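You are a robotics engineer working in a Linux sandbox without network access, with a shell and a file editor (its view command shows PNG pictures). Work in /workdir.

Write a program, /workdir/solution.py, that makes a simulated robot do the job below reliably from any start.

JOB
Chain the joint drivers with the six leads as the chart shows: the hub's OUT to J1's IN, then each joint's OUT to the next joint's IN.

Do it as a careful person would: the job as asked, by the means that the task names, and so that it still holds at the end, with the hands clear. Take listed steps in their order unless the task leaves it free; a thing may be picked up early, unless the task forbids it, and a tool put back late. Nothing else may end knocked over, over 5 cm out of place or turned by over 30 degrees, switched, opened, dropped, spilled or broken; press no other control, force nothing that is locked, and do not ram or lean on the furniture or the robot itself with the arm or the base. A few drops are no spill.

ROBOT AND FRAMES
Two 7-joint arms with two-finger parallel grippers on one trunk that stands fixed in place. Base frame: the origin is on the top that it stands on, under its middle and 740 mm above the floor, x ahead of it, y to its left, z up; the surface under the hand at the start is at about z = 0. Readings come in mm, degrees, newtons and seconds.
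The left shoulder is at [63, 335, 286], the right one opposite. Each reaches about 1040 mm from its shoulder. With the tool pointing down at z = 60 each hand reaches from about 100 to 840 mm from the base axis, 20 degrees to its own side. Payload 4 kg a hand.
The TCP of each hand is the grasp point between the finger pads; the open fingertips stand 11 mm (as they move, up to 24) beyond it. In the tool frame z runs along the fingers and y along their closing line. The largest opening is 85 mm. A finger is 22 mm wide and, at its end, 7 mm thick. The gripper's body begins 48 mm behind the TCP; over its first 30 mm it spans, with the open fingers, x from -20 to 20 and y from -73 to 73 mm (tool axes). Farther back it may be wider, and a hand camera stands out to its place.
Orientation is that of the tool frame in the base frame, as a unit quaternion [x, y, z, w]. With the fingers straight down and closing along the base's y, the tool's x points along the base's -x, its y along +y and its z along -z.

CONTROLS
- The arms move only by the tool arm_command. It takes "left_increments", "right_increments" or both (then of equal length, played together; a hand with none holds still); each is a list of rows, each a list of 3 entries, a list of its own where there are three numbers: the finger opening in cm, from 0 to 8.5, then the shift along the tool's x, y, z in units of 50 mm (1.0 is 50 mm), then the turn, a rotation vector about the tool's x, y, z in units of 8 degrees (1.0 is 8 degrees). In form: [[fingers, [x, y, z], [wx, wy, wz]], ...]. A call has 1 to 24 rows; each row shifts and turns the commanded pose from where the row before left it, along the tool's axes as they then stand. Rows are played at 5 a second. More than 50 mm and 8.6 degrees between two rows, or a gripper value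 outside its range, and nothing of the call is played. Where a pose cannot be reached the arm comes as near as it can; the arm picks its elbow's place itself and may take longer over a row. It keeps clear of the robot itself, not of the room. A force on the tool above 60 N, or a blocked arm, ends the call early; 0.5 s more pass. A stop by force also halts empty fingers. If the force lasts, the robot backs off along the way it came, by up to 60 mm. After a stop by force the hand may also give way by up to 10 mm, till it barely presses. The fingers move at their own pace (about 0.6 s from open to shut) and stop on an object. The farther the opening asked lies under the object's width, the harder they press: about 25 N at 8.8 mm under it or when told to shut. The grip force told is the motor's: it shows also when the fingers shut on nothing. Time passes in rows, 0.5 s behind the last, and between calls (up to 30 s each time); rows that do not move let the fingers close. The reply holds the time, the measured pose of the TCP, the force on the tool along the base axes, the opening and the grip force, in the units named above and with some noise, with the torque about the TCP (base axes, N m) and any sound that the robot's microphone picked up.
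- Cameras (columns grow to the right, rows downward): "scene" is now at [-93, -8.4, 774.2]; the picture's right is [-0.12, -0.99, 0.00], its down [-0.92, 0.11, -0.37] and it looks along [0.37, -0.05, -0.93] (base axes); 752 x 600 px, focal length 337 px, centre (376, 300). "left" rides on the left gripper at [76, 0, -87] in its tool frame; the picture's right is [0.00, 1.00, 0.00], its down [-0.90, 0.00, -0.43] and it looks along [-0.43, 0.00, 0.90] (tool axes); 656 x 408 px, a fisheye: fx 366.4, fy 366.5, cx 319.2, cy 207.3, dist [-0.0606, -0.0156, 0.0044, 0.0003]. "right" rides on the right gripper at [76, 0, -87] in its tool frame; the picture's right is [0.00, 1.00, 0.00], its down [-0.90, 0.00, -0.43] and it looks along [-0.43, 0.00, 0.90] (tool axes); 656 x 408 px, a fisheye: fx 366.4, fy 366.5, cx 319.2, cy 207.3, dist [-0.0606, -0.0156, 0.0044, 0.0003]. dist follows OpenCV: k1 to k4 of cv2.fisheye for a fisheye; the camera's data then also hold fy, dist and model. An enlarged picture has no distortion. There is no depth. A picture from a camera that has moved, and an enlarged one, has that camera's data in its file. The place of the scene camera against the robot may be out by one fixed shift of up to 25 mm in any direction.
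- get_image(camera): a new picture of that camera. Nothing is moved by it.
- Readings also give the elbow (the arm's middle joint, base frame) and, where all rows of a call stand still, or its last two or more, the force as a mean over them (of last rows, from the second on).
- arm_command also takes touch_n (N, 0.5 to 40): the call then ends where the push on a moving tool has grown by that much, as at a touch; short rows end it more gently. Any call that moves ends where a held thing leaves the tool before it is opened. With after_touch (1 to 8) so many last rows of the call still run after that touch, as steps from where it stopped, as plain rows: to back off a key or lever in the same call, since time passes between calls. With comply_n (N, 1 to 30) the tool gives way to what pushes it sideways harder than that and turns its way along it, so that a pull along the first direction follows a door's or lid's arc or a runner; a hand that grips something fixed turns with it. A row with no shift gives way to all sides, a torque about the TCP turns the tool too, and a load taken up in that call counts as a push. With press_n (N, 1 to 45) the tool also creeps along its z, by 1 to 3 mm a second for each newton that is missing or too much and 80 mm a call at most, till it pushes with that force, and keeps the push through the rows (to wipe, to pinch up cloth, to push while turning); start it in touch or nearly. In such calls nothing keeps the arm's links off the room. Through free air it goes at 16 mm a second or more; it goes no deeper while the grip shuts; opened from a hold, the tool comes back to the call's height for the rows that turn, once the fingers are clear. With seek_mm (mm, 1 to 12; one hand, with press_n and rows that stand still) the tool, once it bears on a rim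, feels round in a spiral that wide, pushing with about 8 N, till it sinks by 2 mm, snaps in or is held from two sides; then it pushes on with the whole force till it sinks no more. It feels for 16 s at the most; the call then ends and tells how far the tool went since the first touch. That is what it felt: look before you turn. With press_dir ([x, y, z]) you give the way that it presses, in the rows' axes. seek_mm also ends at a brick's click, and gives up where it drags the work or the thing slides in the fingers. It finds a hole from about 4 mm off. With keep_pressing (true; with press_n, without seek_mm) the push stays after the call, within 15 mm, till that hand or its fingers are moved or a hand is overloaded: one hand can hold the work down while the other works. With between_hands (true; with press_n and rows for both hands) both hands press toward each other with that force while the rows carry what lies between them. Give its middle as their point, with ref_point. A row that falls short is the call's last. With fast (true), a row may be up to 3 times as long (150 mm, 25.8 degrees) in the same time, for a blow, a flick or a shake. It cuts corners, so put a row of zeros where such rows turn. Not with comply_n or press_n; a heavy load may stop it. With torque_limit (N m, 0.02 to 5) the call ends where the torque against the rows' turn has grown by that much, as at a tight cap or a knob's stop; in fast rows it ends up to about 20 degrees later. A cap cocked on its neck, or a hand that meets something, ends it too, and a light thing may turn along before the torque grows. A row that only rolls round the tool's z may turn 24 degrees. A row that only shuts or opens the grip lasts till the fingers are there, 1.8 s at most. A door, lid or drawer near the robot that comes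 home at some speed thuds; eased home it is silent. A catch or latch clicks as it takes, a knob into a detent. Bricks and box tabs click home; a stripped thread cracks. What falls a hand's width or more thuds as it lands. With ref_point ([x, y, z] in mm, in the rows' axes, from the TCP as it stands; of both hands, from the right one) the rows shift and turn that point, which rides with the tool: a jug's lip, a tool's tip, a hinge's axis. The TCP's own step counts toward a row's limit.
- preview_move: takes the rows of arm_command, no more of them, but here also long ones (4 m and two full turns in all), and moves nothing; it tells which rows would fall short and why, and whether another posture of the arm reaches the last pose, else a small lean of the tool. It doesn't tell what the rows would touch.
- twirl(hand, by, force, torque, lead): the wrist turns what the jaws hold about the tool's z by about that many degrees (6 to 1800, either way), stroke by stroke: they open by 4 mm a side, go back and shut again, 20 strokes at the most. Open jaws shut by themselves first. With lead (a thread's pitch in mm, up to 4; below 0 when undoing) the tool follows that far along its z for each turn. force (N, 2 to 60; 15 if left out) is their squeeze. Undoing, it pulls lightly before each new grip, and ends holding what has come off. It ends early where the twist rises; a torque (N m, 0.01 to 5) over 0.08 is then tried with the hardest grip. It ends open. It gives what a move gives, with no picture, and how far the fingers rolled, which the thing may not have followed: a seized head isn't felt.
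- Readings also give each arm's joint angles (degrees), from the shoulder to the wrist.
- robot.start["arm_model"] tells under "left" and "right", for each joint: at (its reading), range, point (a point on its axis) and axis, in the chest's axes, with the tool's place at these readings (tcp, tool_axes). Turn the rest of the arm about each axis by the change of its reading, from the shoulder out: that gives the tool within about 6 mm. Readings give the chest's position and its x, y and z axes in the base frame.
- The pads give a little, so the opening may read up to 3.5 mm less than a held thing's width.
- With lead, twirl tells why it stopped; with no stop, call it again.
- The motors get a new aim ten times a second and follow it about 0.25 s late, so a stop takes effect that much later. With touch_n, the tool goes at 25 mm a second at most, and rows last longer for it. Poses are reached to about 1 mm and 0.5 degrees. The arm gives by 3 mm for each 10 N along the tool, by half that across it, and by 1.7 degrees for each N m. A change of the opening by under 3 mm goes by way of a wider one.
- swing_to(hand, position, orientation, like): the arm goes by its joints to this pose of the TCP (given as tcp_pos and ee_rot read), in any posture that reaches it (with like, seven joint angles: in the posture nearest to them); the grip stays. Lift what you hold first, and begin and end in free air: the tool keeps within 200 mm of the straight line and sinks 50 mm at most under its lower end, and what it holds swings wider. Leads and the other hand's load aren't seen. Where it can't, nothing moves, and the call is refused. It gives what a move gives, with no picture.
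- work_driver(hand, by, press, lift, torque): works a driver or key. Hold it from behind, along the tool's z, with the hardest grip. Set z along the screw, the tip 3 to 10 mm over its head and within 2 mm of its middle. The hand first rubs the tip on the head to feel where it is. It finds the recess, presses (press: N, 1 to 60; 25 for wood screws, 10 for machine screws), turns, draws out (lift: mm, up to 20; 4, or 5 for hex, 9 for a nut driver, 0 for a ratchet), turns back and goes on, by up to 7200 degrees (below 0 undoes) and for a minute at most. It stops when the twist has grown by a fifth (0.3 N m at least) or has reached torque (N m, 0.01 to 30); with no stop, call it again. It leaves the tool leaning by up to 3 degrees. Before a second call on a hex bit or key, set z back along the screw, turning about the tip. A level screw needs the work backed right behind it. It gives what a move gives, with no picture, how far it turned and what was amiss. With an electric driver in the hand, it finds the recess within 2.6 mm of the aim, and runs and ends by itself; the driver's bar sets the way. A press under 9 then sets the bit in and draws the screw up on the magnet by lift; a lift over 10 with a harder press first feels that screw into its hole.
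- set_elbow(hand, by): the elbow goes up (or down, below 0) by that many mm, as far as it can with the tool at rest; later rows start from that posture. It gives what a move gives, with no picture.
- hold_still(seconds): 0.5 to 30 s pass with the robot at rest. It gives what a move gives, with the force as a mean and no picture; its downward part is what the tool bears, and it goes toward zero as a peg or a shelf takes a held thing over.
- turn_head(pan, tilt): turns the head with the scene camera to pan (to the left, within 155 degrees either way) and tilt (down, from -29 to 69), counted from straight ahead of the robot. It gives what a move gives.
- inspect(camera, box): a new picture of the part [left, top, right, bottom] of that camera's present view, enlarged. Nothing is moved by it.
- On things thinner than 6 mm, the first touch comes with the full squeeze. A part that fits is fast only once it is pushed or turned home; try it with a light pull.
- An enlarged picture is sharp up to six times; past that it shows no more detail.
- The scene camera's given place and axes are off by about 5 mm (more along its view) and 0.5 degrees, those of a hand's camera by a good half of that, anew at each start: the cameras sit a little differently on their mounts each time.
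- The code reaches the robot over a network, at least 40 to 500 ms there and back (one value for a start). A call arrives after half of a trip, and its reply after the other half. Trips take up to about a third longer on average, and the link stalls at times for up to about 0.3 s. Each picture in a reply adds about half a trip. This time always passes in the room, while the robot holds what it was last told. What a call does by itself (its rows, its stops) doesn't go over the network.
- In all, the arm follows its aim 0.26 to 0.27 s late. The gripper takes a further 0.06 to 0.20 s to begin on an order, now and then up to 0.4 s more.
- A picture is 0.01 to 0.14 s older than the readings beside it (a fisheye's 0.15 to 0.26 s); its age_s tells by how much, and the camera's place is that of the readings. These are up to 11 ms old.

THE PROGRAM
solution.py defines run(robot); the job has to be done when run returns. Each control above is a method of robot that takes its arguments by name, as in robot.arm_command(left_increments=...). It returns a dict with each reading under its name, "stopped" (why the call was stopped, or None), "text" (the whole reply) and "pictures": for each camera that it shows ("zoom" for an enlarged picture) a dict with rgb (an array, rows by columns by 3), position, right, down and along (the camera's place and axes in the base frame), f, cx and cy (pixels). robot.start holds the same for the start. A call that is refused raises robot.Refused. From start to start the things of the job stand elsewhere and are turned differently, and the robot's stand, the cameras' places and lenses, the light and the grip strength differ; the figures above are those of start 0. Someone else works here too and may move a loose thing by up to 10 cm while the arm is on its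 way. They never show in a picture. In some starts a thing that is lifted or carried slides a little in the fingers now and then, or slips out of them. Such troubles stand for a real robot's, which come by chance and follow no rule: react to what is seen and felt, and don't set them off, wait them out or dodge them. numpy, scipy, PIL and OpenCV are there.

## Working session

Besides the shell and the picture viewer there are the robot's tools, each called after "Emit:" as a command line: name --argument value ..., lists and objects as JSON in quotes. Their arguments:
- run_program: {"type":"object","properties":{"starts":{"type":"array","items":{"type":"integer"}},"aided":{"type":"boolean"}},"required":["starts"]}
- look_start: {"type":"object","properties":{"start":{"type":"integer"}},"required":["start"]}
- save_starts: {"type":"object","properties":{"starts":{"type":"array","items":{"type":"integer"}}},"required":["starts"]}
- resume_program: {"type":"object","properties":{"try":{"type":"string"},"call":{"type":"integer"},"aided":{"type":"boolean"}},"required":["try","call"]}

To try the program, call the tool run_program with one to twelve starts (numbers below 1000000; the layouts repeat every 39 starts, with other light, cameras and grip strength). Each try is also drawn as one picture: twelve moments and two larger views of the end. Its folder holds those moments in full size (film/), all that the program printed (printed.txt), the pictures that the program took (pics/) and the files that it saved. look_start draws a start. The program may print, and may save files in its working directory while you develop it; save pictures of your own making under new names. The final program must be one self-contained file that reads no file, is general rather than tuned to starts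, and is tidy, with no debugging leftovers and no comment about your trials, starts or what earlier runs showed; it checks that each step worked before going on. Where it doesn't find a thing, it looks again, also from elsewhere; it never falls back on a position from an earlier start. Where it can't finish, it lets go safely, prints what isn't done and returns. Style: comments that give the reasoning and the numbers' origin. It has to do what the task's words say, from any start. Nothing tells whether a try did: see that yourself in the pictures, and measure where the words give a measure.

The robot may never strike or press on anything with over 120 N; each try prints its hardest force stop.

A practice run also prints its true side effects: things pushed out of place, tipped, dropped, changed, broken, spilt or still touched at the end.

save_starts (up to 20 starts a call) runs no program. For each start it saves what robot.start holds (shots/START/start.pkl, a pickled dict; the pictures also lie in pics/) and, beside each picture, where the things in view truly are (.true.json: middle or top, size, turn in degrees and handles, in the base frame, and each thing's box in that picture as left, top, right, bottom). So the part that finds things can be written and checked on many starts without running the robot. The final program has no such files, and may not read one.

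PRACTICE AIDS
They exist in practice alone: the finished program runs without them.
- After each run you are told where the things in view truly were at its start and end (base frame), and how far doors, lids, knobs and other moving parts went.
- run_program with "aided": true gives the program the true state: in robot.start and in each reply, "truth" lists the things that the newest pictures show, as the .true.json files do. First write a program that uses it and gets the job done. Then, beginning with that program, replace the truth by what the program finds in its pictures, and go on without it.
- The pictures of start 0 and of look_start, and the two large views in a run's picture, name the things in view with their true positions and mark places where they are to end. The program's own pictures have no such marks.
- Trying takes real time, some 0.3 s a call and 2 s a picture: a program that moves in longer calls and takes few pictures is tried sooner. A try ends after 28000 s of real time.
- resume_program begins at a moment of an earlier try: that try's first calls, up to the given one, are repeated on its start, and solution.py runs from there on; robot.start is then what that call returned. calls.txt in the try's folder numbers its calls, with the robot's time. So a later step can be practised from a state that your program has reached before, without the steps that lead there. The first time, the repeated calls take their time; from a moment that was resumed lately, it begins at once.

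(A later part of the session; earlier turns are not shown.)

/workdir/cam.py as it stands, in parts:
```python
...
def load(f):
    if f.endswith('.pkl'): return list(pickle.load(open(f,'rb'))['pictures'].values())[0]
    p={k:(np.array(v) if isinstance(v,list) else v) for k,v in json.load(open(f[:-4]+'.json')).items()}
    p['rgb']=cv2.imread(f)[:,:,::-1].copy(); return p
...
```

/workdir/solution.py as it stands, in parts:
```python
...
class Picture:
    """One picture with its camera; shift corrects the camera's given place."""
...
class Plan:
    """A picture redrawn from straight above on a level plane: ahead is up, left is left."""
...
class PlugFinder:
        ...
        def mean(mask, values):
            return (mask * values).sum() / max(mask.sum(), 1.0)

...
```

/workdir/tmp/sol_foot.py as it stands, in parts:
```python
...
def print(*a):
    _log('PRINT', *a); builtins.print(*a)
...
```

Emit:
run_program --starts '[1000,1001,1002,1003,1004,1005,1006,1007,1008,1009,1010,1011]'

```text
start 1000: the program ran to its end; ended at 723 s after 514 calls; force stops 0; side effects: none; picture: runs/039_start1000/film.png
truly, at the start (base frame, mm): red lead middle [56.0, 256.0, 3.0]; red plug middle [160.0, 228.0, 7.0], turned -119.0 degrees; red plug middle [135.0, 182.0, 7.0], turned -119.0 degrees; white lead middle [113.0, 121.0, 3.0]; white plug middle [222.0, 125.0, 7.0], turned -102.0 degrees; white plug middle [211.0, 74.0, 7.0], turned -102.0 degrees; blue lead middle [85.0, -28.0, 3.0]; blue plug middle [189.0, 2.0, 7.0], turned -88.0 degrees; blue plug middle [191.0, -50.0, 7.0], turned -88.0 degrees; yellow lead middle [117.0, -107.0, 3.0]; yellow plug middle [222.0, -82.0, 7.0], turned -90.0 degrees; yellow plug middle [222.0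, -134.0, 7.0], turned -90.0 degrees; green lead middle [113.0, -229.0, 3.0]; green plug middle [212.0, -186.0, 7.0], turned -81.0 degrees; green plug middle [220.0, -238.0, 7.0], turned -81.0 degrees; purple lead middle [78.0, -365.0, 3.0]
truly, at the end (base frame, mm): red lead middle [157.0, -276.0, 19.0]; red plug middle [257.0, -214.0, 40.0], turned -90.0 degrees; red plug middle [257.0, -336.0, 39.0], turned -90.0 degrees; white lead middle [159.0, 122.0, 21.0]; white plug middle [257.0, 198.0, 40.0], turned -90.0 degrees; white plug middle [257.0, 44.0, 40.0], turned -90.0 degrees; blue lead middle [156.0, 70.0, 21.0]; blue plug middle [257.0, 130.0, 40.0], turned -90.0 degrees; blue plug middle [257.0, 8.0, 40.0], turned -90.0 degrees; yellow lead middle [170.0, -16.0, 24.0]; yellow plug middle [257.0, 94.0, 40.0], turned -90.0 degrees; yellow plug middle [257.0, -128.0, 40.0], turned -90.0 degrees; green lead middle [157.0, -103.0, 20.0]; green plug middle [257.0, -42.0, 40.0], turned -90.0 degrees; green plug middle [257.0, -164.0, 40.0], turned -90.0 degrees; purple lead middle [170.0, -189.0, 24.0]
The chain is complete.

start 1001: the program ran to its end; ended at 692 s after 396 calls; force stops 0; side effects: none; picture: runs/039_start1001/film.png
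truly, at the start (base frame, mm): red lead middle [-2.0, 260.0, 3.0]; red plug middle [107.0, 259.0, 7.0], turned -104.0 degrees; red plug middle [94.0, 209.0, 7.0], turned -104.0 degrees; white lead middle [47.0, 103.0, 3.0]; white plug middle [142.0, 155.0, 7.0], turned -75.0 degrees; white plug middle [155.0, 105.0, 7.0], turned -75.0 degrees; blue lead middle [40.0, 35.0, 4.0]; blue plug middle [146.0, 63.0, 7.0], turned -88.0 degrees; blue plug middle [144.0, 11.0, 7.0], turned -91.0 degrees; yellow lead middle [12.0, -20.0, 4.0]; yellow plug middle [115.0, -38.0, 7.0], turned -114.0 degrees; yellow plug middle [103.0, -84.0, 7.0], turned -113.0 degrees; green lead middle [24.0, -170.0, 3.0]; green plug middle [125.0, -129.0, 7.0], turned -82.0 degrees; green plug middle [132.0, -181.0, 7.0], turned -82.0 degrees; purple lead middle [61.0, -298.0, 3.0]
truly, at the end (base frame, mm): red lead middle [108.0, -226.0, 19.0]; red plug middle [207.0, -164.0, 40.0], turned -90.0 degrees; red plug middle [207.0, -286.0, 40.0], turned -90.0 degrees; white lead middle [110.0, 174.0, 21.0]; white plug middle [207.0, 248.0, 40.0], turned -90.0 degrees; white plug middle [207.0, 94.0, 40.0], turned -90.0 degrees; blue lead middle [118.0, 118.0, 23.0]; blue plug middle [207.0, 180.0, 40.0], turned -90.0 degrees; blue plug middle [207.0, 58.0, 40.0], turned -90.0 degrees; yellow lead middle [120.0, 39.0, 25.0]; yellow plug middle [207.0, 144.0, 40.0], turned -90.0 degrees; yellow plug middle [207.0, -78.0, 40.0], turned -90.0 degrees; green lead middle [107.0, -53.0, 21.0]; green plug middle [207.0, 8.0, 40.0], turned -90.0 degrees; green plug middle [207.0, -114.0, 40.0], turned -90.0 degrees; purple lead middle [119.0, -139.0, 27.0]
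The chain is complete.

start 1002: the program ran to its end; ended at 647 s after 451 calls; force stops 0; side effects: none; picture: runs/039_start1002/film.png
truly, at the start (base frame, mm): red lead middle [19.0, 95.0, 5.0]; red plug middle [98.0, 172.0, 7.0], turned -62.0 degrees; red plug middle [129.0, 113.0, 7.0], turned -66.0 degrees; white lead middle [23.0, 56.0, 5.0]; white plug middle [135.0, 48.0, 7.0], turned -107.0 degrees; white plug middle [111.0, 0.0, 7.0], turned -106.0 degrees; blue lead middle [121.0, 56.0, 3.0]; blue plug middle [224.0, 23.0, 7.0], turned -121.0 degrees; blue plug middle [197.0, -21.0, 7.0], turned -121.0 degrees; yellow lead middle [119.0, -154.0, 3.0]; yellow plug middle [217.0, -107.0, 7.0], turned -79.0 degrees; yellow plug middle [228.0, -158.0, 7.0], turned -79.0 degrees; green lead middle [104.0, -255.0, 3.0]; green plug middle [202.0, -210.0, 7.0], turned -80.0 degrees; green plug middle [212.0, -261.0, 7.0], turned -80.0 degrees; purple lead middle [121.0, -416.0, 3.0]
truly, at the end (base frame, mm): red lead middle [158.0, -327.0, 19.0]; red plug middle [257.0, -264.0, 40.0], turned -90.0 degrees; red plug middle [257.0, -386.0, 40.0], turned -90.0 degrees; white lead middle [159.0, 72.0, 23.0]; white plug middle [257.0, 148.0, 40.0], turned -90.0 degrees; white plug middle [257.0, -6.0, 40.0], turned -90.0 degrees; blue lead middle [157.0, 19.0, 21.0]; blue plug middle [257.0, 80.0, 40.0], turned -90.0 degrees; blue plug middle [257.0, -42.0, 40.0], turned -90.0 degrees; yellow lead middle [170.0, -67.0, 25.0]; yellow plug middle [257.0, 44.0, 40.0], turned -90.0 degrees; yellow plug middle [257.0, -178.0, 40.0], turned -90.0 degrees; green lead middle [157.0, -153.0, 21.0]; green plug middle [257.0, -92.0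, 40.0], turned -90.0 degrees; green plug middle [257.0, -214.0, 40.0], turned -90.0 degrees; purple lead middle [169.0, -239.0, 27.0]
The chain is complete.

start 1003: the program ran to its end; ended at 915 s after 490 calls; force stops 0; side effects: none; picture: runs/039_start1003/film.png
truly, at the start (base frame, mm): red lead middle [76.0, 229.0, 3.0]; red plug middle [177.0, 269.0, 7.0], turned -82.0 degrees; red plug middle [184.0, 218.0, 7.0], turned -82.0 degrees; white lead middle [79.0, 42.0, 5.0]; white plug middle [163.0, 113.0, 7.0], turned -64.0 degrees; white plug middle [182.0, 65.0, 7.0], turned -65.0 degrees; blue lead middle [85.0, -23.0, 4.0]; blue plug middle [188.0, 9.0, 7.0], turned -85.0 degrees; blue plug middle [193.0, -35.0, 7.0], turned -83.0 degrees; yellow lead middle [113.0, -130.0, 3.0]; yellow plug middle [210.0, -95.0, 7.0], turned -75.0 degrees; yellow plug middle [224.0, -145.0, 7.0], turned -75.0 degrees; green lead middle [25.0, -181.0, 3.0]; green plug middle [133.0, -176.0, 7.0], turned -102.0 degrees; green plug middle [123.0, -227.0, 7.0], turned -102.0 degrees; purple lead middle [61.0, -283.0, 3.0]
truly, at the end (base frame, mm): red lead middle [157.0, -276.0, 20.0]; red plug middle [257.0, -214.0, 40.0], turned -90.0 degrees; red plug middle [257.0, -336.0, 40.0], turned -90.0 degrees; white lead middle [159.0, 121.0, 23.0]; white plug middle [257.0, 198.0, 40.0], turned -90.0 degrees; white plug middle [257.0, 44.0, 40.0], turned -90.0 degrees; blue lead middle [156.0, 70.0, 21.0]; blue plug middle [257.0, 130.0, 40.0], turned -90.0 degrees; blue plug middle [257.0, 8.0, 40.0], turned -90.0 degrees; yellow lead middle [170.0, -13.0, 25.0]; yellow plug middle [257.0, 94.0, 40.0], turned -90.0 degrees; yellow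 plug middle [257.0, -128.0, 40.0], turned -90.0 degrees; green lead middle [157.0, -102.0, 21.0]; green plug middle [257.0, -42.0, 40.0], turned -90.0 degrees; green plug middle [257.0, -164.0, 39.0], turned -90.0 degrees; purple lead middle [169.0, -189.0, 25.0]
The chain is complete.

start 1004: the program ran to its end; ended at 865 s after 586 calls; force stops 0; side effects: none; picture: runs/039_start1004/film.png
truly, at the start (base frame, mm): red lead middle [35.0, 142.0, 3.0]; red plug middle [110.0, 221.0, 7.0], turned -57.0 degrees; red plug middle [138.0, 177.0, 7.0], turned -57.0 degrees; white lead middle [42.0, 67.0, 3.0]; white plug middle [139.0, 116.0, 7.0], turned -77.0 degrees; white plug middle [150.0, 65.0, 7.0], turned -77.0 degrees; blue lead middle [108.0, 10.0, 3.0]; blue plug middle [215.0, 27.0, 7.0], turned -94.0 degrees; blue plug middle [211.0, -25.0, 7.0], turned -98.0 degrees; yellow lead middle [105.0, -62.0, 3.0]; yellow plug middle [213.0, -84.0, 7.0], turned -113.0 degrees; yellow plug middle [187.0, -129.0, 7.0], turned -116.0 degrees; green lead middle [-10.0, -130.0, 3.0]; green plug middle [98.0, -118.0, 7.0], turned -98.0 degrees; green plug middle [91.0, -169.0, 7.0], turned -98.0 degrees; purple lead middle [51.0, -298.0, 3.0]
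truly, at the end (base frame, mm): red lead middle [157.0, -276.0, 19.0]; red plug middle [257.0, -214.0, 40.0], turned -90.0 degrees; red plug middle [257.0, -336.0, 39.0], turned -90.0 degrees; white lead middle [160.0, 124.0, 18.0]; white plug middle [257.0, 198.0, 40.0], turned -90.0 degrees; white plug middle [256.0, 45.0, 39.0], turned -91.0 degrees; blue lead middle [157.0, 69.0, 21.0]; blue plug middle [257.0, 130.0, 40.0], turned -90.0 degrees; blue plug middle [257.0, 8.0, 40.0], turned -90.0 degrees; yellow lead middle [170.0, -17.0, 25.0]; yellow plug middle [257.0, 94.0, 40.0], turned -90.0 degrees; yellow plug middle [257.0, -128.0, 40.0], turned -90.0 degrees; green lead middle [157.0, -103.0, 21.0]; green plug middle [257.0, -42.0, 40.0], turned -90.0 degrees; green plug middle [257.0, -164.0, 40.0], turned -90.0 degrees; purple lead middle [169.0, -189.0, 25.0]
The chain is complete.

start 1005: the program ran to its end; ended at 726 s after 456 calls; force stops 0; side effects: none; picture: runs/039_start1005/film.png
truly, at the start (base frame, mm): red lead middle [88.0, 267.0, 3.0]; red plug middle [196.0, 263.0, 7.0], turned -106.0 degrees; red plug middle [182.0, 213.0, 7.0], turned -106.0 degrees; white lead middle [102.0, 159.0, 3.0]; white plug middle [210.0, 164.0, 7.0], turned -101.0 degrees; white plug middle [200.0, 113.0, 7.0], turned -101.0 degrees; blue lead middle [93.0, 8.0, 3.0]; blue plug middle [189.0, 57.0, 7.0], turned -77.0 degrees; blue plug middle [201.0, 7.0, 7.0], turned -77.0 degrees; yellow lead middle [30.0, -80.0, 3.0]; yellow plug middle [137.0, -59.0, 7.0], turned -92.0 degrees; yellow plug middle [135.0, -110.0, 7.0], turned -92.0 degrees; green lead middle [18.0, -195.0, 3.0]; green plug middle [127.0, -193.0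, 7.0], turned -103.0 degrees; green plug middle [115.0, -243.0, 7.0], turned -103.0 degrees; purple lead middle [85.0, -301.0, 3.0]
truly, at the end (base frame, mm): red lead middle [157.0, -276.0, 19.0]; red plug middle [257.0, -214.0, 40.0], turned -90.0 degrees; red plug middle [257.0, -336.0, 40.0], turned -90.0 degrees; white lead middle [159.0, 122.0, 23.0]; white plug middle [257.0, 198.0, 40.0], turned -90.0 degrees; white plug middle [257.0, 44.0, 40.0], turned -90.0 degrees; blue lead middle [156.0, 68.0, 21.0]; blue plug middle [257.0, 130.0, 40.0], turned -90.0 degrees; blue plug middle [257.0, 8.0, 40.0], turned -90.0 degrees; yellow lead middle [169.0, -16.0, 26.0]; yellow plug middle [257.0, 94.0, 40.0], turned -90.0 degrees; yellow plug middle [257.0, -128.0, 40.0], turned -90.0 degrees; green lead middle [157.0, -102.0, 21.0]; green plug middle [257.0, -42.0, 40.0], turned -90.0 degrees; green plug middle [257.0, -164.0, 40.0], turned -90.0 degrees; purple lead middle [169.0, -189.0, 27.0]
The chain is complete.

start 1006: the program ran to its end; ended at 924 s after 591 calls; force stops 0; side effects: none; picture: runs/039_start1006/film.png
truly, at the start (base frame, mm): red lead middle [92.0, 151.0, 4.0]; red plug middle [184.0, 204.0, 7.0], turned -75.0 degrees; red plug middle [197.0, 174.0, 7.0], turned -64.0 degrees; white lead middle [100.0, 121.0, 5.0]; white plug middle [209.0, 104.0, 7.0], turned -112.0 degrees; white plug middle [186.0, 61.0, 7.0], turned -110.0 degrees; blue lead middle [97.0, -28.0, 3.0]; blue plug middle [198.0, 12.0, 7.0], turned -82.0 degrees; blue plug middle [205.0, -40.0, 7.0], turned -83.0 degrees; yellow lead middle [94.0, -61.0, 6.0]; yellow plug middle [209.0, -98.0, 7.0], turned -116.0 degrees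; yellow plug middle [140.0, -157.0, 7.0], turned -134.0 degrees; green lead middle [33.0, -251.0, 6.0]; green plug middle [123.0, -203.0, 8.0], turned 127.0 degrees; green plug middle [132.0, -232.0, 7.0], turned 92.0 degrees; purple lead middle [107.0, -211.0, 3.0]
truly, at the end (base frame, mm): red lead middle [158.0, -273.0, 20.0]; red plug middle [257.0, -214.0, 40.0], turned -90.0 degrees; red plug middle [257.0, -336.0, 41.0], turned -90.0 degrees; white lead middle [158.0, 120.0, 24.0]; white plug middle [256.0, 197.0, 40.0], turned -86.0 degrees; white plug middle [257.0, 44.0, 40.0], turned -90.0 degrees; blue lead middle [156.0, 69.0, 21.0]; blue plug middle [257.0, 130.0, 40.0], turned -90.0 degrees; blue plug middle [257.0, 8.0, 40.0], turned -90.0 degrees; yellow lead middle [169.0, -18.0, 24.0]; yellow plug middle [257.0, 94.0, 40.0], turned -89.0 degrees; yellow plug middle [257.0, -128.0, 40.0], turned -90.0 degrees; green lead middle [169.0, -104.0, 26.0]; green plug middle [257.0, -42.0, 41.0], turned 90.0 degrees; green plug middle [257.0, -164.0, 40.0], turned 90.0 degrees; purple lead middle [170.0, -189.0, 21.0]
The chain is complete.

start 1007: the program ran to its end; ended at 828 s after 492 calls; force stops 0; side effects: none; picture: runs/039_start1007/film.png
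truly, at the start (base frame, mm): red lead middle [96.0, 158.0, 3.0]; red plug middle [181.0, 226.0, 7.0], turned -65.0 degrees; red plug middle [203.0, 179.0, 7.0], turned -65.0 degrees; white lead middle [111.0, 57.0, 3.0]; white plug middle [204.0, 113.0, 7.0], turned -73.0 degrees; white plug middle [219.0, 64.0, 7.0], turned -73.0 degrees; blue lead middle [38.0, -23.0, 3.0]; blue plug middle [139.0, 18.0, 7.0], turned -82.0 degrees; blue plug middle [146.0, -34.0, 7.0], turned -82.0 degrees; yellow lead middle [31.0, -118.0, 3.0]; yellow plug middle [137.0, -94.0, 7.0], turned -91.0 degrees; yellow plug middle [136.0, -146.0, 7.0], turned -91.0 degrees; green lead middle [100.0, -189.0, 3.0]; green plug middle [202.0, -151.0, 7.0], turned -87.0 degrees; green plug middle [205.0, -203.0, 7.0], turned -87.0 degrees; purple lead middle [69.0, -374.0, 3.0]
truly, at the end (base frame, mm): red lead middle [158.0, -277.0, 18.0]; red plug middle [257.0, -214.0, 40.0], turned -90.0 degrees; red plug middle [257.0, -336.0, 40.0], turned -90.0 degrees; white lead middle [160.0, 122.0, 21.0]; white plug middle [257.0, 198.0, 40.0], turned -90.0 degrees; white plug middle [257.0, 44.0, 40.0], turned -90.0 degrees; blue lead middle [156.0, 69.0, 21.0]; blue plug middle [257.0, 130.0, 40.0], turned -90.0 degrees; blue plug middle [257.0, 8.0, 40.0], turned -90.0 degrees; yellow lead middle [170.0, -17.0, 25.0]; yellow plug middle [257.0, 94.0, 40.0], turned -90.0 degrees; yellow plug middle [257.0, -128.0, 40.0], turned -90.0 degrees; green lead middle [157.0, -107.0, 21.0]; green plug middle [257.0, -42.0, 40.0], turned -90.0 degrees; green plug middle [257.0, -164.0, 40.0], turned -90.0 degrees; purple lead middle [169.0, -191.0, 28.0]
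The chain is complete.

start 1008: the program ran to its end; ended at 789 s after 566 calls; force stops 0; side effects: none; picture: runs/039_start1008/film.png
truly, at the start (base frame, mm): red lead middle [98.0, 172.0, 3.0]; red plug middle [193.0, 225.0, 7.0], turned -75.0 degrees; red plug middle [207.0, 175.0, 7.0], turned -75.0 degrees; white lead middle [7.0, 16.0, 3.0]; white plug middle [109.0, 52.0, 7.0], turned -85.0 degrees; white plug middle [114.0, 1.0, 7.0], turned -85.0 degrees; blue lead middle [107.0, 90.0, 7.0]; blue plug middle [214.0, 94.0, 7.0], turned -103.0 degrees; blue plug middle [203.0, 44.0, 7.0], turned -103.0 degrees; yellow lead middle [102.0, -36.0, 3.0]; yellow plug middle [213.0, -33.0, 7.0], turned -111.0 degrees; yellow plug middle [195.0, -82.0, 7.0], turned -111.0 degrees; green lead middle [20.0, -171.0, 4.0]; green plug middle [128.0, -168.0, 7.0], turned -102.0 degrees; green plug middle [117.0, -219.0, 7.0], turned -103.0 degrees; purple lead middle [108.0, -203.0, 3.0]
truly, at the end (base frame, mm): red lead middle [158.0, -277.0, 19.0]; red plug middle [257.0, -214.0, 40.0], turned -90.0 degrees; red plug middle [257.0, -336.0, 40.0], turned -90.0 degrees; white lead middle [157.0, 72.0, 21.0]; white plug middle [257.0, 130.0, 40.0], turned -90.0 degrees; white plug middle [257.0, 8.0, 40.0], turned -90.0 degrees; blue lead middle [160.0, 119.0, 20.0]; blue plug middle [257.0, 198.0, 40.0], turned -90.0 degrees; blue plug middle [257.0, 44.0, 40.0], turned -90.0 degrees; yellow lead middle [170.0, -19.0, 27.0]; yellow plug middle [257.0, 94.0, 40.0], turned -90.0 degrees; yellow plug middle [257.0, -128.0, 40.0], turned -90.0 degrees; green lead middle [156.0, -100.0, 20.0]; green plug middle [257.0, -42.0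, 40.0], turned -90.0 degrees; green plug middle [257.0, -163.0, 39.0], turned -92.0 degrees; purple lead middle [170.0, -189.0, 25.0]
The chain is complete.

start 1009: the program ran to its end; ended at 1132 s after 753 calls; force stops 0; side effects: none; picture: runs/039_start1009/film.png
truly, at the start (base frame, mm): red lead middle [58.0, 219.0, 3.0]; red plug middle [167.0, 209.0, 7.0], turned -109.0 degrees; red plug middle [150.0, 160.0, 7.0], turned -109.0 degrees; white lead middle [6.0, 77.0, 3.0]; white plug middle [113.0, 98.0, 7.0], turned -96.0 degrees; white plug middle [109.0, 44.0, 7.0], turned -93.0 degrees; blue lead middle [112.0, 56.0, 3.0]; blue plug middle [221.0, 46.0, 7.0], turned -109.0 degrees; blue plug middle [203.0, -3.0, 7.0], turned -109.0 degrees; yellow lead middle [79.0, -93.0, 3.0]; yellow plug middle [186.0, -72.0, 7.0], turned -93.0 degrees; yellow plug middle [183.0, -124.0, 7.0], turned -93.0 degrees; green lead middle [37.0, -203.0, 3.0]; green plug middle [151.0, -179.0, 7.0], turned -86.0 degrees; green plug middle [132.0, -227.0, 7.0], turned -85.0 degrees; purple lead middle [77.0, -299.0, 3.0]
truly, at the end (base frame, mm): red lead middle [157.0, -276.0, 20.0]; red plug middle [257.0, -214.0, 40.0], turned -90.0 degrees; red plug middle [257.0, -336.0, 40.0], turned -90.0 degrees; white lead middle [181.0, 128.0, 39.0]; white plug middle [257.0, 198.0, 40.0], turned -90.0 degrees; white plug middle [256.0, 45.0, 40.0], turned -92.0 degrees; blue lead middle [156.0, 69.0, 20.0]; blue plug middle [257.0, 130.0, 39.0], turned -90.0 degrees; blue plug middle [257.0, 8.0, 40.0], turned -90.0 degrees; yellow lead middle [170.0, -16.0, 25.0]; yellow plug middle [257.0, 94.0, 40.0], turned -90.0 degrees; yellow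 plug middle [257.0, -128.0, 40.0], turned -90.0 degrees; green lead middle [157.0, -103.0, 22.0]; green plug middle [257.0, -42.0, 40.0], turned -90.0 degrees; green plug middle [257.0, -164.0, 40.0], turned -90.0 degrees; purple lead middle [169.0, -188.0, 28.0]
The chain is complete.

start 1010: the program ran to its end; ended at 810 s after 599 calls; force stops 0; side effects: none; picture: runs/039_start1010/film.png
truly, at the start (base frame, mm): red lead middle [27.0, 213.0, 3.0]; red plug middle [135.0, 217.0, 7.0], turned -102.0 degrees; red plug middle [125.0, 166.0, 7.0], turned -102.0 degrees; white lead middle [18.0, 57.0, 3.0]; white plug middle [110.0, 114.0, 7.0], turned -73.0 degrees; white plug middle [126.0, 64.0, 7.0], turned -73.0 degrees; blue lead middle [-15.0, -33.0, 3.0]; blue plug middle [84.0, 11.0, 7.0], turned -80.0 degrees; blue plug middle [94.0, -40.0, 7.0], turned -80.0 degrees; yellow lead middle [73.0, -76.0, 3.0]; yellow plug middle [180.0, -47.0, 7.0], turned -96.0 degrees; yellow plug middle [175.0, -98.0, 7.0], turned -96.0 degrees; green lead middle [37.0, -149.0, 3.0]; green plug middle [145.0, -161.0, 7.0], turned -111.0 degrees; green plug middle [126.0, -210.0, 7.0], turned -111.0 degrees; purple lead middle [66.0, -266.0, 3.0]
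truly, at the end (base frame, mm): red lead middle [107.0, -275.0, 20.0]; red plug middle [207.0, -214.0, 40.0], turned -90.0 degrees; red plug middle [206.0, -336.0, 41.0], turned -90.0 degrees; white lead middle [109.0, 121.0, 21.0]; white plug middle [207.0, 198.0, 40.0], turned -90.0 degrees; white plug middle [207.0, 44.0, 40.0], turned -90.0 degrees; blue lead middle [107.0, 71.0, 21.0]; blue plug middle [207.0, 130.0, 40.0], turned -90.0 degrees; blue plug middle [207.0, 8.0, 40.0], turned -90.0 degrees; yellow lead middle [120.0, -20.0, 24.0]; yellow plug middle [207.0, 94.0, 40.0], turned -90.0 degrees; yellow plug middle [207.0, -128.0, 40.0], turned -90.0 degrees; green lead middle [107.0, -103.0, 20.0]; green plug middle [207.0, -42.0, 39.0], turned -89.0 degrees; green plug middle [207.0, -164.0, 40.0], turned -90.0 degrees; purple lead middle [119.0, -189.0, 25.0]
The chain is complete.

start 1011: the program ran to its end; ended at 902 s after 589 calls; force stops 0; side effects: none; picture: runs/039_start1011/film.png
truly, at the start (base frame, mm): red lead middle [66.0, 176.0, 3.0]; red plug middle [170.0, 208.0, 7.0], turned -87.0 degrees; red plug middle [173.0, 156.0, 7.0], turned -87.0 degrees; white lead middle [8.0, -13.0, 4.0]; white plug middle [102.0, 43.0, 7.0], turned -74.0 degrees; white plug middle [116.0, -8.0, 7.0], turned -72.0 degrees; blue lead middle [90.0, -26.0, 3.0]; blue plug middle [184.0, 28.0, 7.0], turned -74.0 degrees; blue plug middle [198.0, -22.0, 7.0], turned -74.0 degrees; yellow lead middle [75.0, -128.0, 3.0]; yellow plug middle [179.0, -97.0, 7.0], turned -87.0 degrees; yellow plug middle [182.0, -149.0, 7.0], turned -88.0 degrees; green lead middle [13.0, -195.0, 3.0]; green plug middle [117.0, -163.0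, 7.0], turned -86.0 degrees; green plug middle [120.0, -214.0, 7.0], turned -87.0 degrees; purple lead middle [74.0, -288.0, 3.0]
truly, at the end (base frame, mm): red lead middle [158.0, -277.0, 19.0]; red plug middle [257.0, -214.0, 40.0], turned -90.0 degrees; red plug middle [257.0, -336.0, 40.0], turned -90.0 degrees; white lead middle [160.0, 122.0, 20.0]; white plug middle [257.0, 198.0, 40.0], turned -90.0 degrees; white plug middle [257.0, 44.0, 40.0], turned -90.0 degrees; blue lead middle [156.0, 69.0, 21.0]; blue plug middle [257.0, 130.0, 40.0], turned -90.0 degrees; blue plug middle [257.0, 8.0, 40.0], turned -90.0 degrees; yellow lead middle [170.0, -17.0, 25.0]; yellow plug middle [257.0, 94.0, 40.0], turned -90.0 degrees; yellow plug middle [257.0, -128.0, 40.0], turned -90.0 degrees; green lead middle [157.0, -103.0, 21.0]; green plug middle [257.0, -42.0, 40.0], turned -90.0 degrees; green plug middle [257.0, -164.0, 40.0], turned -90.0 degrees; purple lead middle [169.0, -189.0, 26.0]
The chain is complete.
```

```bash
cd /workdir; cp solution.py bak/solution_039.py; ls runs/039_start1006 runs/039_start1006/film; ls runs/039_start1006/pics | tail -30; cat runs/039_start1006/printed.txt; python3 -c "
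from PIL import Image
import glob
for f in sorted(glob.glob('runs/039_start1006/film/*'))+['runs/039_start1006/film.png']: print(f, Image.open(f).size)"
```

```text
runs/039_start1006:
calls.txt
film
film.png
pics
printed.txt
solution.py

runs/039_start1006/film:
00_0s.png
01_29s.png
02_66s.png
03_101s.png
04_143s.png
05_203s.png
06_316s.png
07_439s.png
08_574s.png
09_676s.png
10_795s.png
11_924s.png
480_right.json
480_right.png
487_right.json
487_right.png
504_right.json
504_right.png
510_right.json
510_right.png
552_left.json
552_left.png
558_left.json
558_left.png
562_left.json
562_left.png
580_left.json
580_left.png
586_left.json
586_left.png
609_left.json
609_left.png
612_left.json
612_left.png
617_left.json
617_left.png
622_left.json
622_left.png
627_left.json
627_left.png
639_right.json
639_right.png
The chain is complete.
runs/039_start1006/film/00_0s.png (640, 400)
runs/039_start1006/film/01_29s.png (640, 400)
runs/039_start1006/film/02_66s.png (640, 400)
runs/039_start1006/film/03_101s.png (640, 400)
runs/039_start1006/film/04_143s.png (640, 400)
runs/039_start1006/film/05_203s.png (640, 400)
runs/039_start1006/film/06_316s.png (640, 400)
runs/039_start1006/film/07_439s.png (640, 400)
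runs/039_start1006/film/08_574s.png (640, 400)
runs/039_start1006/film/09_676s.png (640, 400)
runs/039_start1006/film/10_795s.png (640, 400)
runs/039_start1006/film/11_924s.png (640, 400)
runs/039_start1006/film.png (1280, 1000)
```

View /workdir/runs/039_start1006/film.png

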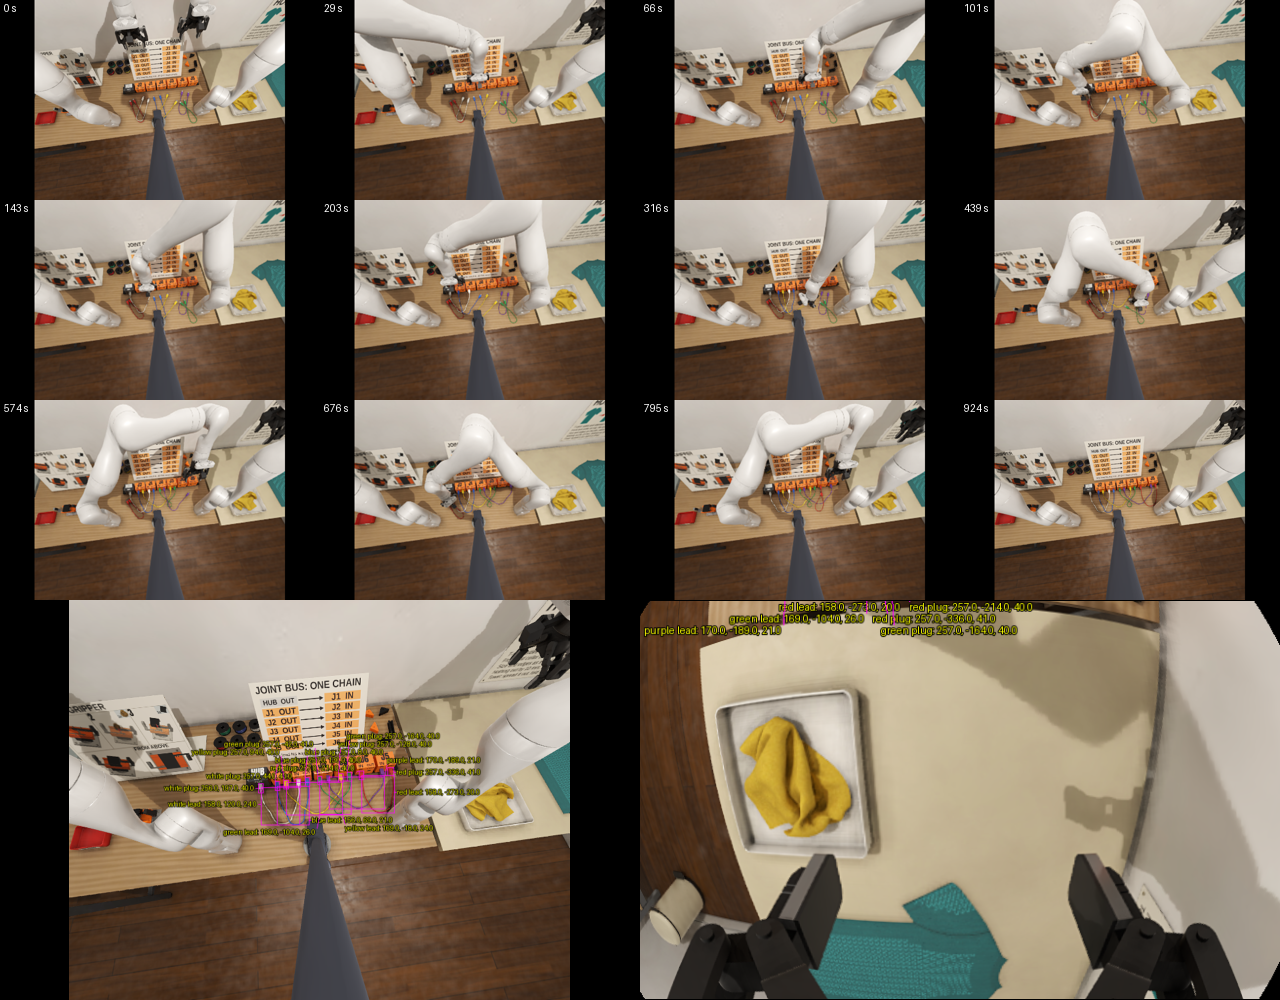

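```bash
cd /workdir && cat runs/039_start1006/pics/627_left.json; ls runs/039_start1006/pics | wc -l; ls runs/039_start1006/pics/*.png | xargs -n1 basename | tr '\n' ' '; tail -45 runs/039_start1006/calls.txt | cut -c1-140; grep -n "def " solution.py | sed -n 60,200p
```

```text
{"position": [180.7, 93.8, 237.0], "right": [0.0027, 1.0, -0.0006], "down": [0.9027, -0.0021, 0.4303], "along": [0.4303, -0.0017, -0.9027], "f": 366.4, "cx": 319.2, "cy": 207.3, "fy": 366.5, "dist": [-0.0606, -0.0156, 0.0044, 0.0003], "model": "fisheye", "age_s": 0.206}128
000_left.png 000_right.png 000_scene.png 007_scene.png 008_zoom.png 013_left.png 014_zoom.png 020_left.png 026_left.png 032_left.png 048_right.png 049_zoom.png 055_right.png 060_right.png 066_right.png 072_right.png 077_right.png 104_right.png 109_right.png 114_right.png 138_right.png 141_right.png 148_right.png 169_right.png 173_right.png 179_right.png 200_right.png 205_right.png 212_right.png 234_right.png 239_right.png 246_right.png 266_right.png 282_left.png 290_left.png 316_left.png 322_left.png 345_left.png 350_left.png 357_left.png 390_left.png 395_left.png 401_left.png 422_left.png 428_left.png 432_left.png 450_left.png 453_left.png 464_right.png 480_right.png 487_right.png 504_right.png 510_right.png 552_left.png 558_left.png 562_left.png 580_left.png 586_left.png 609_left.png 612_left.png 617_left.png 622_left.png 627_left.png 639_right.png 547 854.4 s arm_command
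548 857.6 s arm_command
549 859.6 s arm_command
550 861.6 s arm_command
551 865.0 s arm_command
552 865.3 s preview_move
553 866.7 s arm_command
554 867.0 s get_image
555 867.5 s preview_move
556 868.7 s arm_command
557 869.0 s get_image
558 869.4 s preview_move
559 871.2 s arm_command
560 872.2 s arm_command
561 873.4 s arm_command
562 873.6 s get_image
563 874.1 s preview_move
564 876.0 s arm_command
565 877.0 s arm_command
566 878.2 s arm_command
567 878.4 s get_image
568 878.9 s preview_move
569 880.7 s arm_command
570 881.8 s arm_command
571 883.0 s arm_command
572 883.3 s get_image
573 884.8 s arm_command
574 885.9 s arm_command
575 887.1 s arm_command
576 889.3 s arm_command
577 894.4 s swing_to
578 900.1 s swing_to
579 900.3 s preview_move
580 903.2 s arm_command
581 904.2 s arm_command
582 905.5 s arm_command
583 905.8 s get_image
584 907.6 s arm_command
585 911.2 s arm_command
586 912.2 s arm_command
587 913.4 s arm_command
588 916.3 s arm_command
589 917.3 s arm_command
590 918.5 s arm_command
591 924.2 s swing_to
637:    def pose(self):
640:    def unwound(self, yaw):
644:    def may_reach(self, pose, margin=0.0):
655:    def steps(self, path, step, swing):
663:    def rows(self, path, step, swing):
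671:    def still(self, count):
674:    def play(self, rows, **options):
683:    def allows(self, *path):
690:    def route(self, *path):
701:    def go(self, *path, step=35, **options):
705:        def arrived():
720:    def press(self, direction, newtons, seconds, path=(), **options):
731:    def fingers(self, opening):
735:    def rise(self, z):
739:    def swing(self, pose, like):
749:    def park(self):
760:    def unpark(self):
764:    def picture(self, around=None, size=120):
770:    def calibrate(self):
781:    def finger_outlines(self):
790:def hand_points():
802:def is_clear(pose, row, seated=(), opening=OPENING, outline=hand_points()):
829:    def on_body(self):
833:    def on_cable(self):
837:    def level(self):
842:    def opening(self):
847:    def awkwardness(self):
851:    def pose(self, plug):
887:    def __init__(self, robot):
903:    def call(self, control, **arguments):
908:    def heard(self, sound):
914:    def enlarge(self, camera, picture, points, margin):
922:    def use(self, arm):
932:    def look_from(self, pose):
952:    def look_down(self, x, y, height, pitch=15):
957:    def look_at_row(self, aside, height=150):
963:    def read_labels(self):
975:    def measure_row(self):
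994:    def find_things(self):
1005:    def finder(self, picture, middle, size, step=1.0):
1021:    def locate(self, colour):
1039:    def look_closely(self, plug):
1046:    def clutter(self, finder, plug):
1051:    def begun(self, link):
1054:    def span(self, link):
1057:    def buried(self, plug, link):
1064:    def travel(self, link, colour):
1067:    def choose_lead(self, link):
1075:        def cost(other, colour):
1084:    def proud(self, picture, socket, colour):
1092:    def grips(self, clutter):
1110:    def approach(self, grip, handle):
1114:    def gets_at(self, arm, grip, handle, margin=0.0):
1118:    def carry(self, grip, plug, goal):
1126:    def before(self, socket):
1130:    def way_in(self, move):
1146:    def inserts(self, arm, grip, socket):
1151:    def hemmed(self, plug):
1157:    def pairings(self, plugs, link, far):
1178:    def plan(self, choices):
1180:        def hopeless(move):
1190:        def price(move):
1208:    def pushing_grips(self, socket):
1215:    def handiness(self, spot, socket):
1221:    def spots(self, colour, anchor=None):
1230:    def pick(self, move, way):
1259:    def slide_out(self, move, clutter):
1279:    def let_go(self):
1295:    def insert(self, grip, socket):
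1316:    def ease_in(self, grip, socket):
1338:    def put_down(self, move, clutter, twin, roll=0):
1347:        def descent(spot, lean):
1352:        def cost(spot):
1378:    def fetch(self, move, link):
1387:        def landings(spot):
1397:        def cost(spot):
1407:        def descents(spot):
1440:    def plug_in(self, link):
1473:    def finish(self, move, snapped):
1479:    def deliver(self, move, link, whole, twin, clutter, around):
1518:    def take_to_socket(self, move):
1524:    def take_hold(self, socket, out, first):
1539:    def push_home(self, socket, out):
1553:    def draw_out(self, grip, socket):
1558:    def start_over(self, link):
1570:    def check(self, sockets, popped=False):
1585:    def open_links(self):
1588:    def work(self):
1617:def run(robot):
```

```bash
cd /workdir && cat > endcheck.py <<'E'
"""Montage of the last hand-camera view of every socket in a try (own checking tool)."""
import sys, glob, json, os, numpy as np, cv2
from PIL import Image
import importlib.util
spec=importlib.util.spec_from_file_location('S','bak/solution_039.py'); S=importlib.util.module_from_spec(spec); spec.loader.exec_module(S)
SOCK=dict(HUB=258,J2I=190,J2O=154,J1I=104,J1O=68,J4I=18,J4O=-18,J3I=-68,J3O=-104,J6I=-154,J5I=-240,J5O=-276)
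def geo(s):
    L=s%39
    return (218 if L in (4,8,9,10,13,21,26,35) else 268), (-110 if L in (21,27) else -10 if L in (4,8,9,12,13,14,22,26) else -60)
rows=[]
for name in sys.argv[2:]:
    d='runs/'+name; s=int(name.split('start')[1]); fx,my=geo(s)
    pics=[]
    for f in sorted(glob.glob(d+'/pics/*.png'),key=lambda f:int(os.path.basename(f).split('_')[0])):
        if 'left' in f or 'right' in f: pics.append((f,json.load(open(f[:-3]+'json'))))
    tiles=[]
    for k,a in SOCK.items():
        p=np.array([fx-10,my+a,46.]); tile=np.zeros((150,110,3),np.uint8)
        for f,j in pics[::-1]:
            e=np.array(j['position'])
            if abs(e[1]-p[1])>75 or e[2]>300 or e[2]<170 or abs(e[0]-p[0])>120: continue
            j=dict(j,rgb=np.array(Image.open(f).convert('RGB'))); P=S.Picture(j)
            pl=S.Plan(P,p-[5,0,0],(59.7,43.7),0.4)
            if pl.seen.mean()<0.95: continue
            tile=np.ascontiguousarray(np.clip(pl.rgb,0,255).astype(np.uint8)[:150,:110])
            cv2.putText(tile,os.path.basename(f).split('_')[0],(2,146),0,0.35,(0,0,0),1); break
        cv2.putText(tile,k if k!='HUB' else 'HUB %d'%s,(2,12),0,0.4,(0,255,255),1)
        tiles.append(np.pad(tile,((1,1),(1,1),(0,0))))
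    rows.append(np.hstack(tiles))
Image.fromarray(np.vstack(rows)).save(sys.argv[1])
E
python3 endcheck.py tmp/end_a.png 039_start100{0,1,2,3,4,5} && python3 endcheck.py tmp/end_b.png 039_start100{6,7,8,9} 039_start101{0,1}; sed -n 1436,1630p solution.py
```

```text
            arm.go(path[3], step=5, touch_n=5)
            break
        return None

    def plug_in(self, link):
        """One attempt to get one more end of this link's lead into its socket."""
        colour = self.leads[link]
        plugs, survey = self.locate(colour)
        far = self.travel(link, colour) > self.FAR and not self.begun(link)
        # Only the arm on the link's own side reaches high enough over it to let a whole lead down.
        self.hands = [arm for arm in self.arms if not far or arm.side * self.span(link).mean() > 0]
        stuck = self.effort > self.PATIENCE
        planned, _ = self.plan([(self.clutter(survey, plug), socket, cost)
                                for plug, socket, cost in self.pairings(plugs, link, far)])
        self.effort += planned.cost + 5
        around = self.clutter(survey, planned.plug)
        clutter = self.look_closely(planned.plug)
        if clutter is None:
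            if not any(gap(move.plug, planned.plug) < 5 for move in self.tried):
                self.tried.append(planned)
                return
            # It hasn't been moved, as two surveys agree; the close view just doesn't show it.
            clutter = around
        try:
            move, way = self.plan([(clutter, planned.socket, 0.0)])
        except GaveUp:
            # The survey showed more of the cable.
            clutter = around
            move, way = self.plan([(clutter, planned.socket, 0.0)])
        self.tried.append(move)
        twins = [plug for plug in plugs if plug is not planned.plug]
        twin = (twins + [self.row.seated(s) for s in link if s != move.socket])[0]
        # Hanging also undoes a twist or a heap, and gets the other plug out from behind an arm's foot.
        whole = far or stuck or bool(move.grip.roll and twins)
        move = self.pick(move, way)
        self.finish(move, move is not None and self.deliver(move, link, whole, twin, clutter, around))

    def finish(self, move, snapped):
        self.let_go()
        if snapped:
            self.seated[move.socket], self.effort = move.plug.colour, 0.0
            self.check([move.socket])

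    def deliver(self, move, link, whole, twin, clutter, around):
        """Take the plug that has just been gripped to its socket, or else to a handier place. True if it is in.

        Whole tells whether all of the lead is to be lifted on the way.
        """
        arm, grip, colour = move.arm, move.grip, move.plug.colour
        upright = not grip.on_body or 13.9 < arm.width < 16.5
        direct = move.direct and upright
        # A far lead that is merely dropped by its link lies in a heap, so a few moves are spent on getting a grip
        # that goes right on into the socket.
        rather_wait = (whole and not direct and (self.pushing_grips(move.socket) or not grip.on_body)
                       and sum(other.plug.colour == colour for other in self.tried) <= 3)
        # A cable that lies over the plug would ride along, and a plug on a long stretch of cable would dangle.
        if clutter.covers(move.plug, grip.back) > 15 or grip.back > 50:
            move = self.slide_out(move, clutter)
            self.loose[colour] = [move.plug]
            if not grip.on_body or rather_wait:
                return False
        if whole and not rather_wait:
            move = self.fetch(move._replace(direct=direct), link)
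            if move is None:
                return False
        elif not upright:
            # A lead whose bend stands on edge holds its plugs on their sides. It topples one way or the other.
            self.rolls += 1
            self.effort += 20
            self.put_down(move, around, twin, roll=45 * (-1) ** self.rolls)
            return False
        elif not move.direct:
            self.put_down(move, around, twin)
            return False
        if self.take_to_socket(move):
            return True
        if arm.width > 1.0:
            here = self.before(move.socket)._replace(colour=colour)
            move = move._replace(plug=here, handle=here, grip=grip.level)
            self.put_down(move, around, self.loose[colour][0] if whole else twin)
        return False

    def take_to_socket(self, move):
        """Carry the held plug to its socket and push it home. True if it snapped in."""
        arm, (high, low) = move.arm, self.way_in(move)
        return (arm.go(*high, step=20) and arm.go(*low, step=5, touch_n=7)
                and arm.width > 10 and self.insert(move.grip.level, move.socket))

    def take_hold(self, socket, out, first):
        """Shut the fingers on a plug that stands so many mm out of its socket. Returns the grip, or None."""
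        plug = drawn_out(self.row.seated(socket), out)
        for arm, grip in product(sorted(self.arms, key=lambda a: a is not first), PUSHING_GRIPS):
            if self.inserts(arm, grip, socket):
                self.use(arm)
                arm.opening = OPENING
                above, _, grasp = path = self.approach(grip, plug)
                way = arm.route(*path)
                if way is not None and arm.go(*way, above):
                    arm.go(grasp, step=5, touch_n=6)
                    arm.fingers(0.0)
                    return grip if arm.width > 12 else None
        return None

    def push_home(self, socket, out):
        """Press in a plug that stands out of its socket by so many mm. True if it is home."""
        grip, home = self.take_hold(socket, out, self.arm), False
        if grip is not None:
            self.heard("snap")
            self.arm.press(self.row.ahead, 22, 2.0)
            # One that only seemed to stand out doesn't snap. If in doubt it is drawn out and put in anew.
            home = self.heard("snap") or out < 6
            if not home:
                self.draw_out(grip, socket)
                home = self.insert(grip, socket)
        self.let_go()
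        return home

    def draw_out(self, grip, socket):
        self.arm.go(grip.pose(self.before(socket)), step=3)
        # This pop is no mishap.
        self.heard("pop")

    def start_over(self, link):
        """Pull out a lead's first plug and lift the lead by it, to free the second one from where it is stuck."""
        socket = next(socket for socket in link if socket in self.seated)
        self.effort = 0.0
        grip = self.take_hold(socket, 0.0, max(self.arms, key=lambda arm: arm.side * self.span(link).mean()))
        move = None
        if grip is not None:
            plug = self.before(socket)._replace(colour=self.seated.pop(socket))
            self.draw_out(grip, socket)
            move = self.fetch(Move(0.0, self.arm, plug, plug, socket, grip, True), link)
        self.finish(move, move is not None and self.take_to_socket(move))

    def check(self, sockets, popped=False):
        """Look at these seated plugs; press in one that stands out and strike off one that is gone."""
        # A white plug mirrors its box and may seem 7 mm out, so unless something has popped, its snap counts for more.
        limit, picture, middle = 3 if popped else 8, None, np.inf
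        for socket in sorted(sockets, key=self.row.aside):
            aside, colour = self.row.aside(socket), self.seated[socket]
            if abs(aside - middle) > 60:
                middle = aside + (50 if len(sockets) > 1 else 0)
                picture = self.look_at_row(middle)
            out = self.proud(picture, socket, colour)
            if out is None or out > limit:
                out = self.proud(self.look_at_row(aside, 130), socket, colour)
            if (out is None or out > limit) and not self.push_home(socket, out or 0.0):
                del self.seated[socket]

    def open_links(self):
        return [link for link in LINKS if not all(socket in self.seated for socket in link)]

    def work(self):
        for arm in self.arms[::-1]:
            arm.park()
        self.find_things()
        attempts = dict.fromkeys(LINKS, 0)
        while self.open_links():
            link = self.open_links()[0]
            if link not in self.leads:
                self.leads[link] = self.choose_lead(link)
            attempts[link] += 1
            if attempts[link] > 40:
                raise GaveUp(f"the {self.leads[link]} lead won't go in")
            half_in = self.begun(link)
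            try:
                if half_in and self.effort > self.PATIENCE:
                    self.start_over(link)
                else:
                    self.plug_in(link)
            except GaveUp:
                if not half_in or self.effort == np.inf:
                    raise
                self.effort = np.inf
            # A plug that is pulled out pops.
            while self.heard("pop"):
                self.check(list(self.seated), popped=True)
            if not self.open_links():
                self.check(list(self.seated))


def run(robot):
    job = Job(robot)
    try:
        job.work()
    except (GaveUp, robot.Refused) as reason:
        print("Stopped:", reason)
    if job.arm is not None:
        job.let_go()
        job.arm.park()
    missing = [" ".join(socket) for link in LINKS for socket in link if socket not in job.seated]
    print("Not plugged: " + ", ".join(missing) if missing else "The chain is complete.")
```

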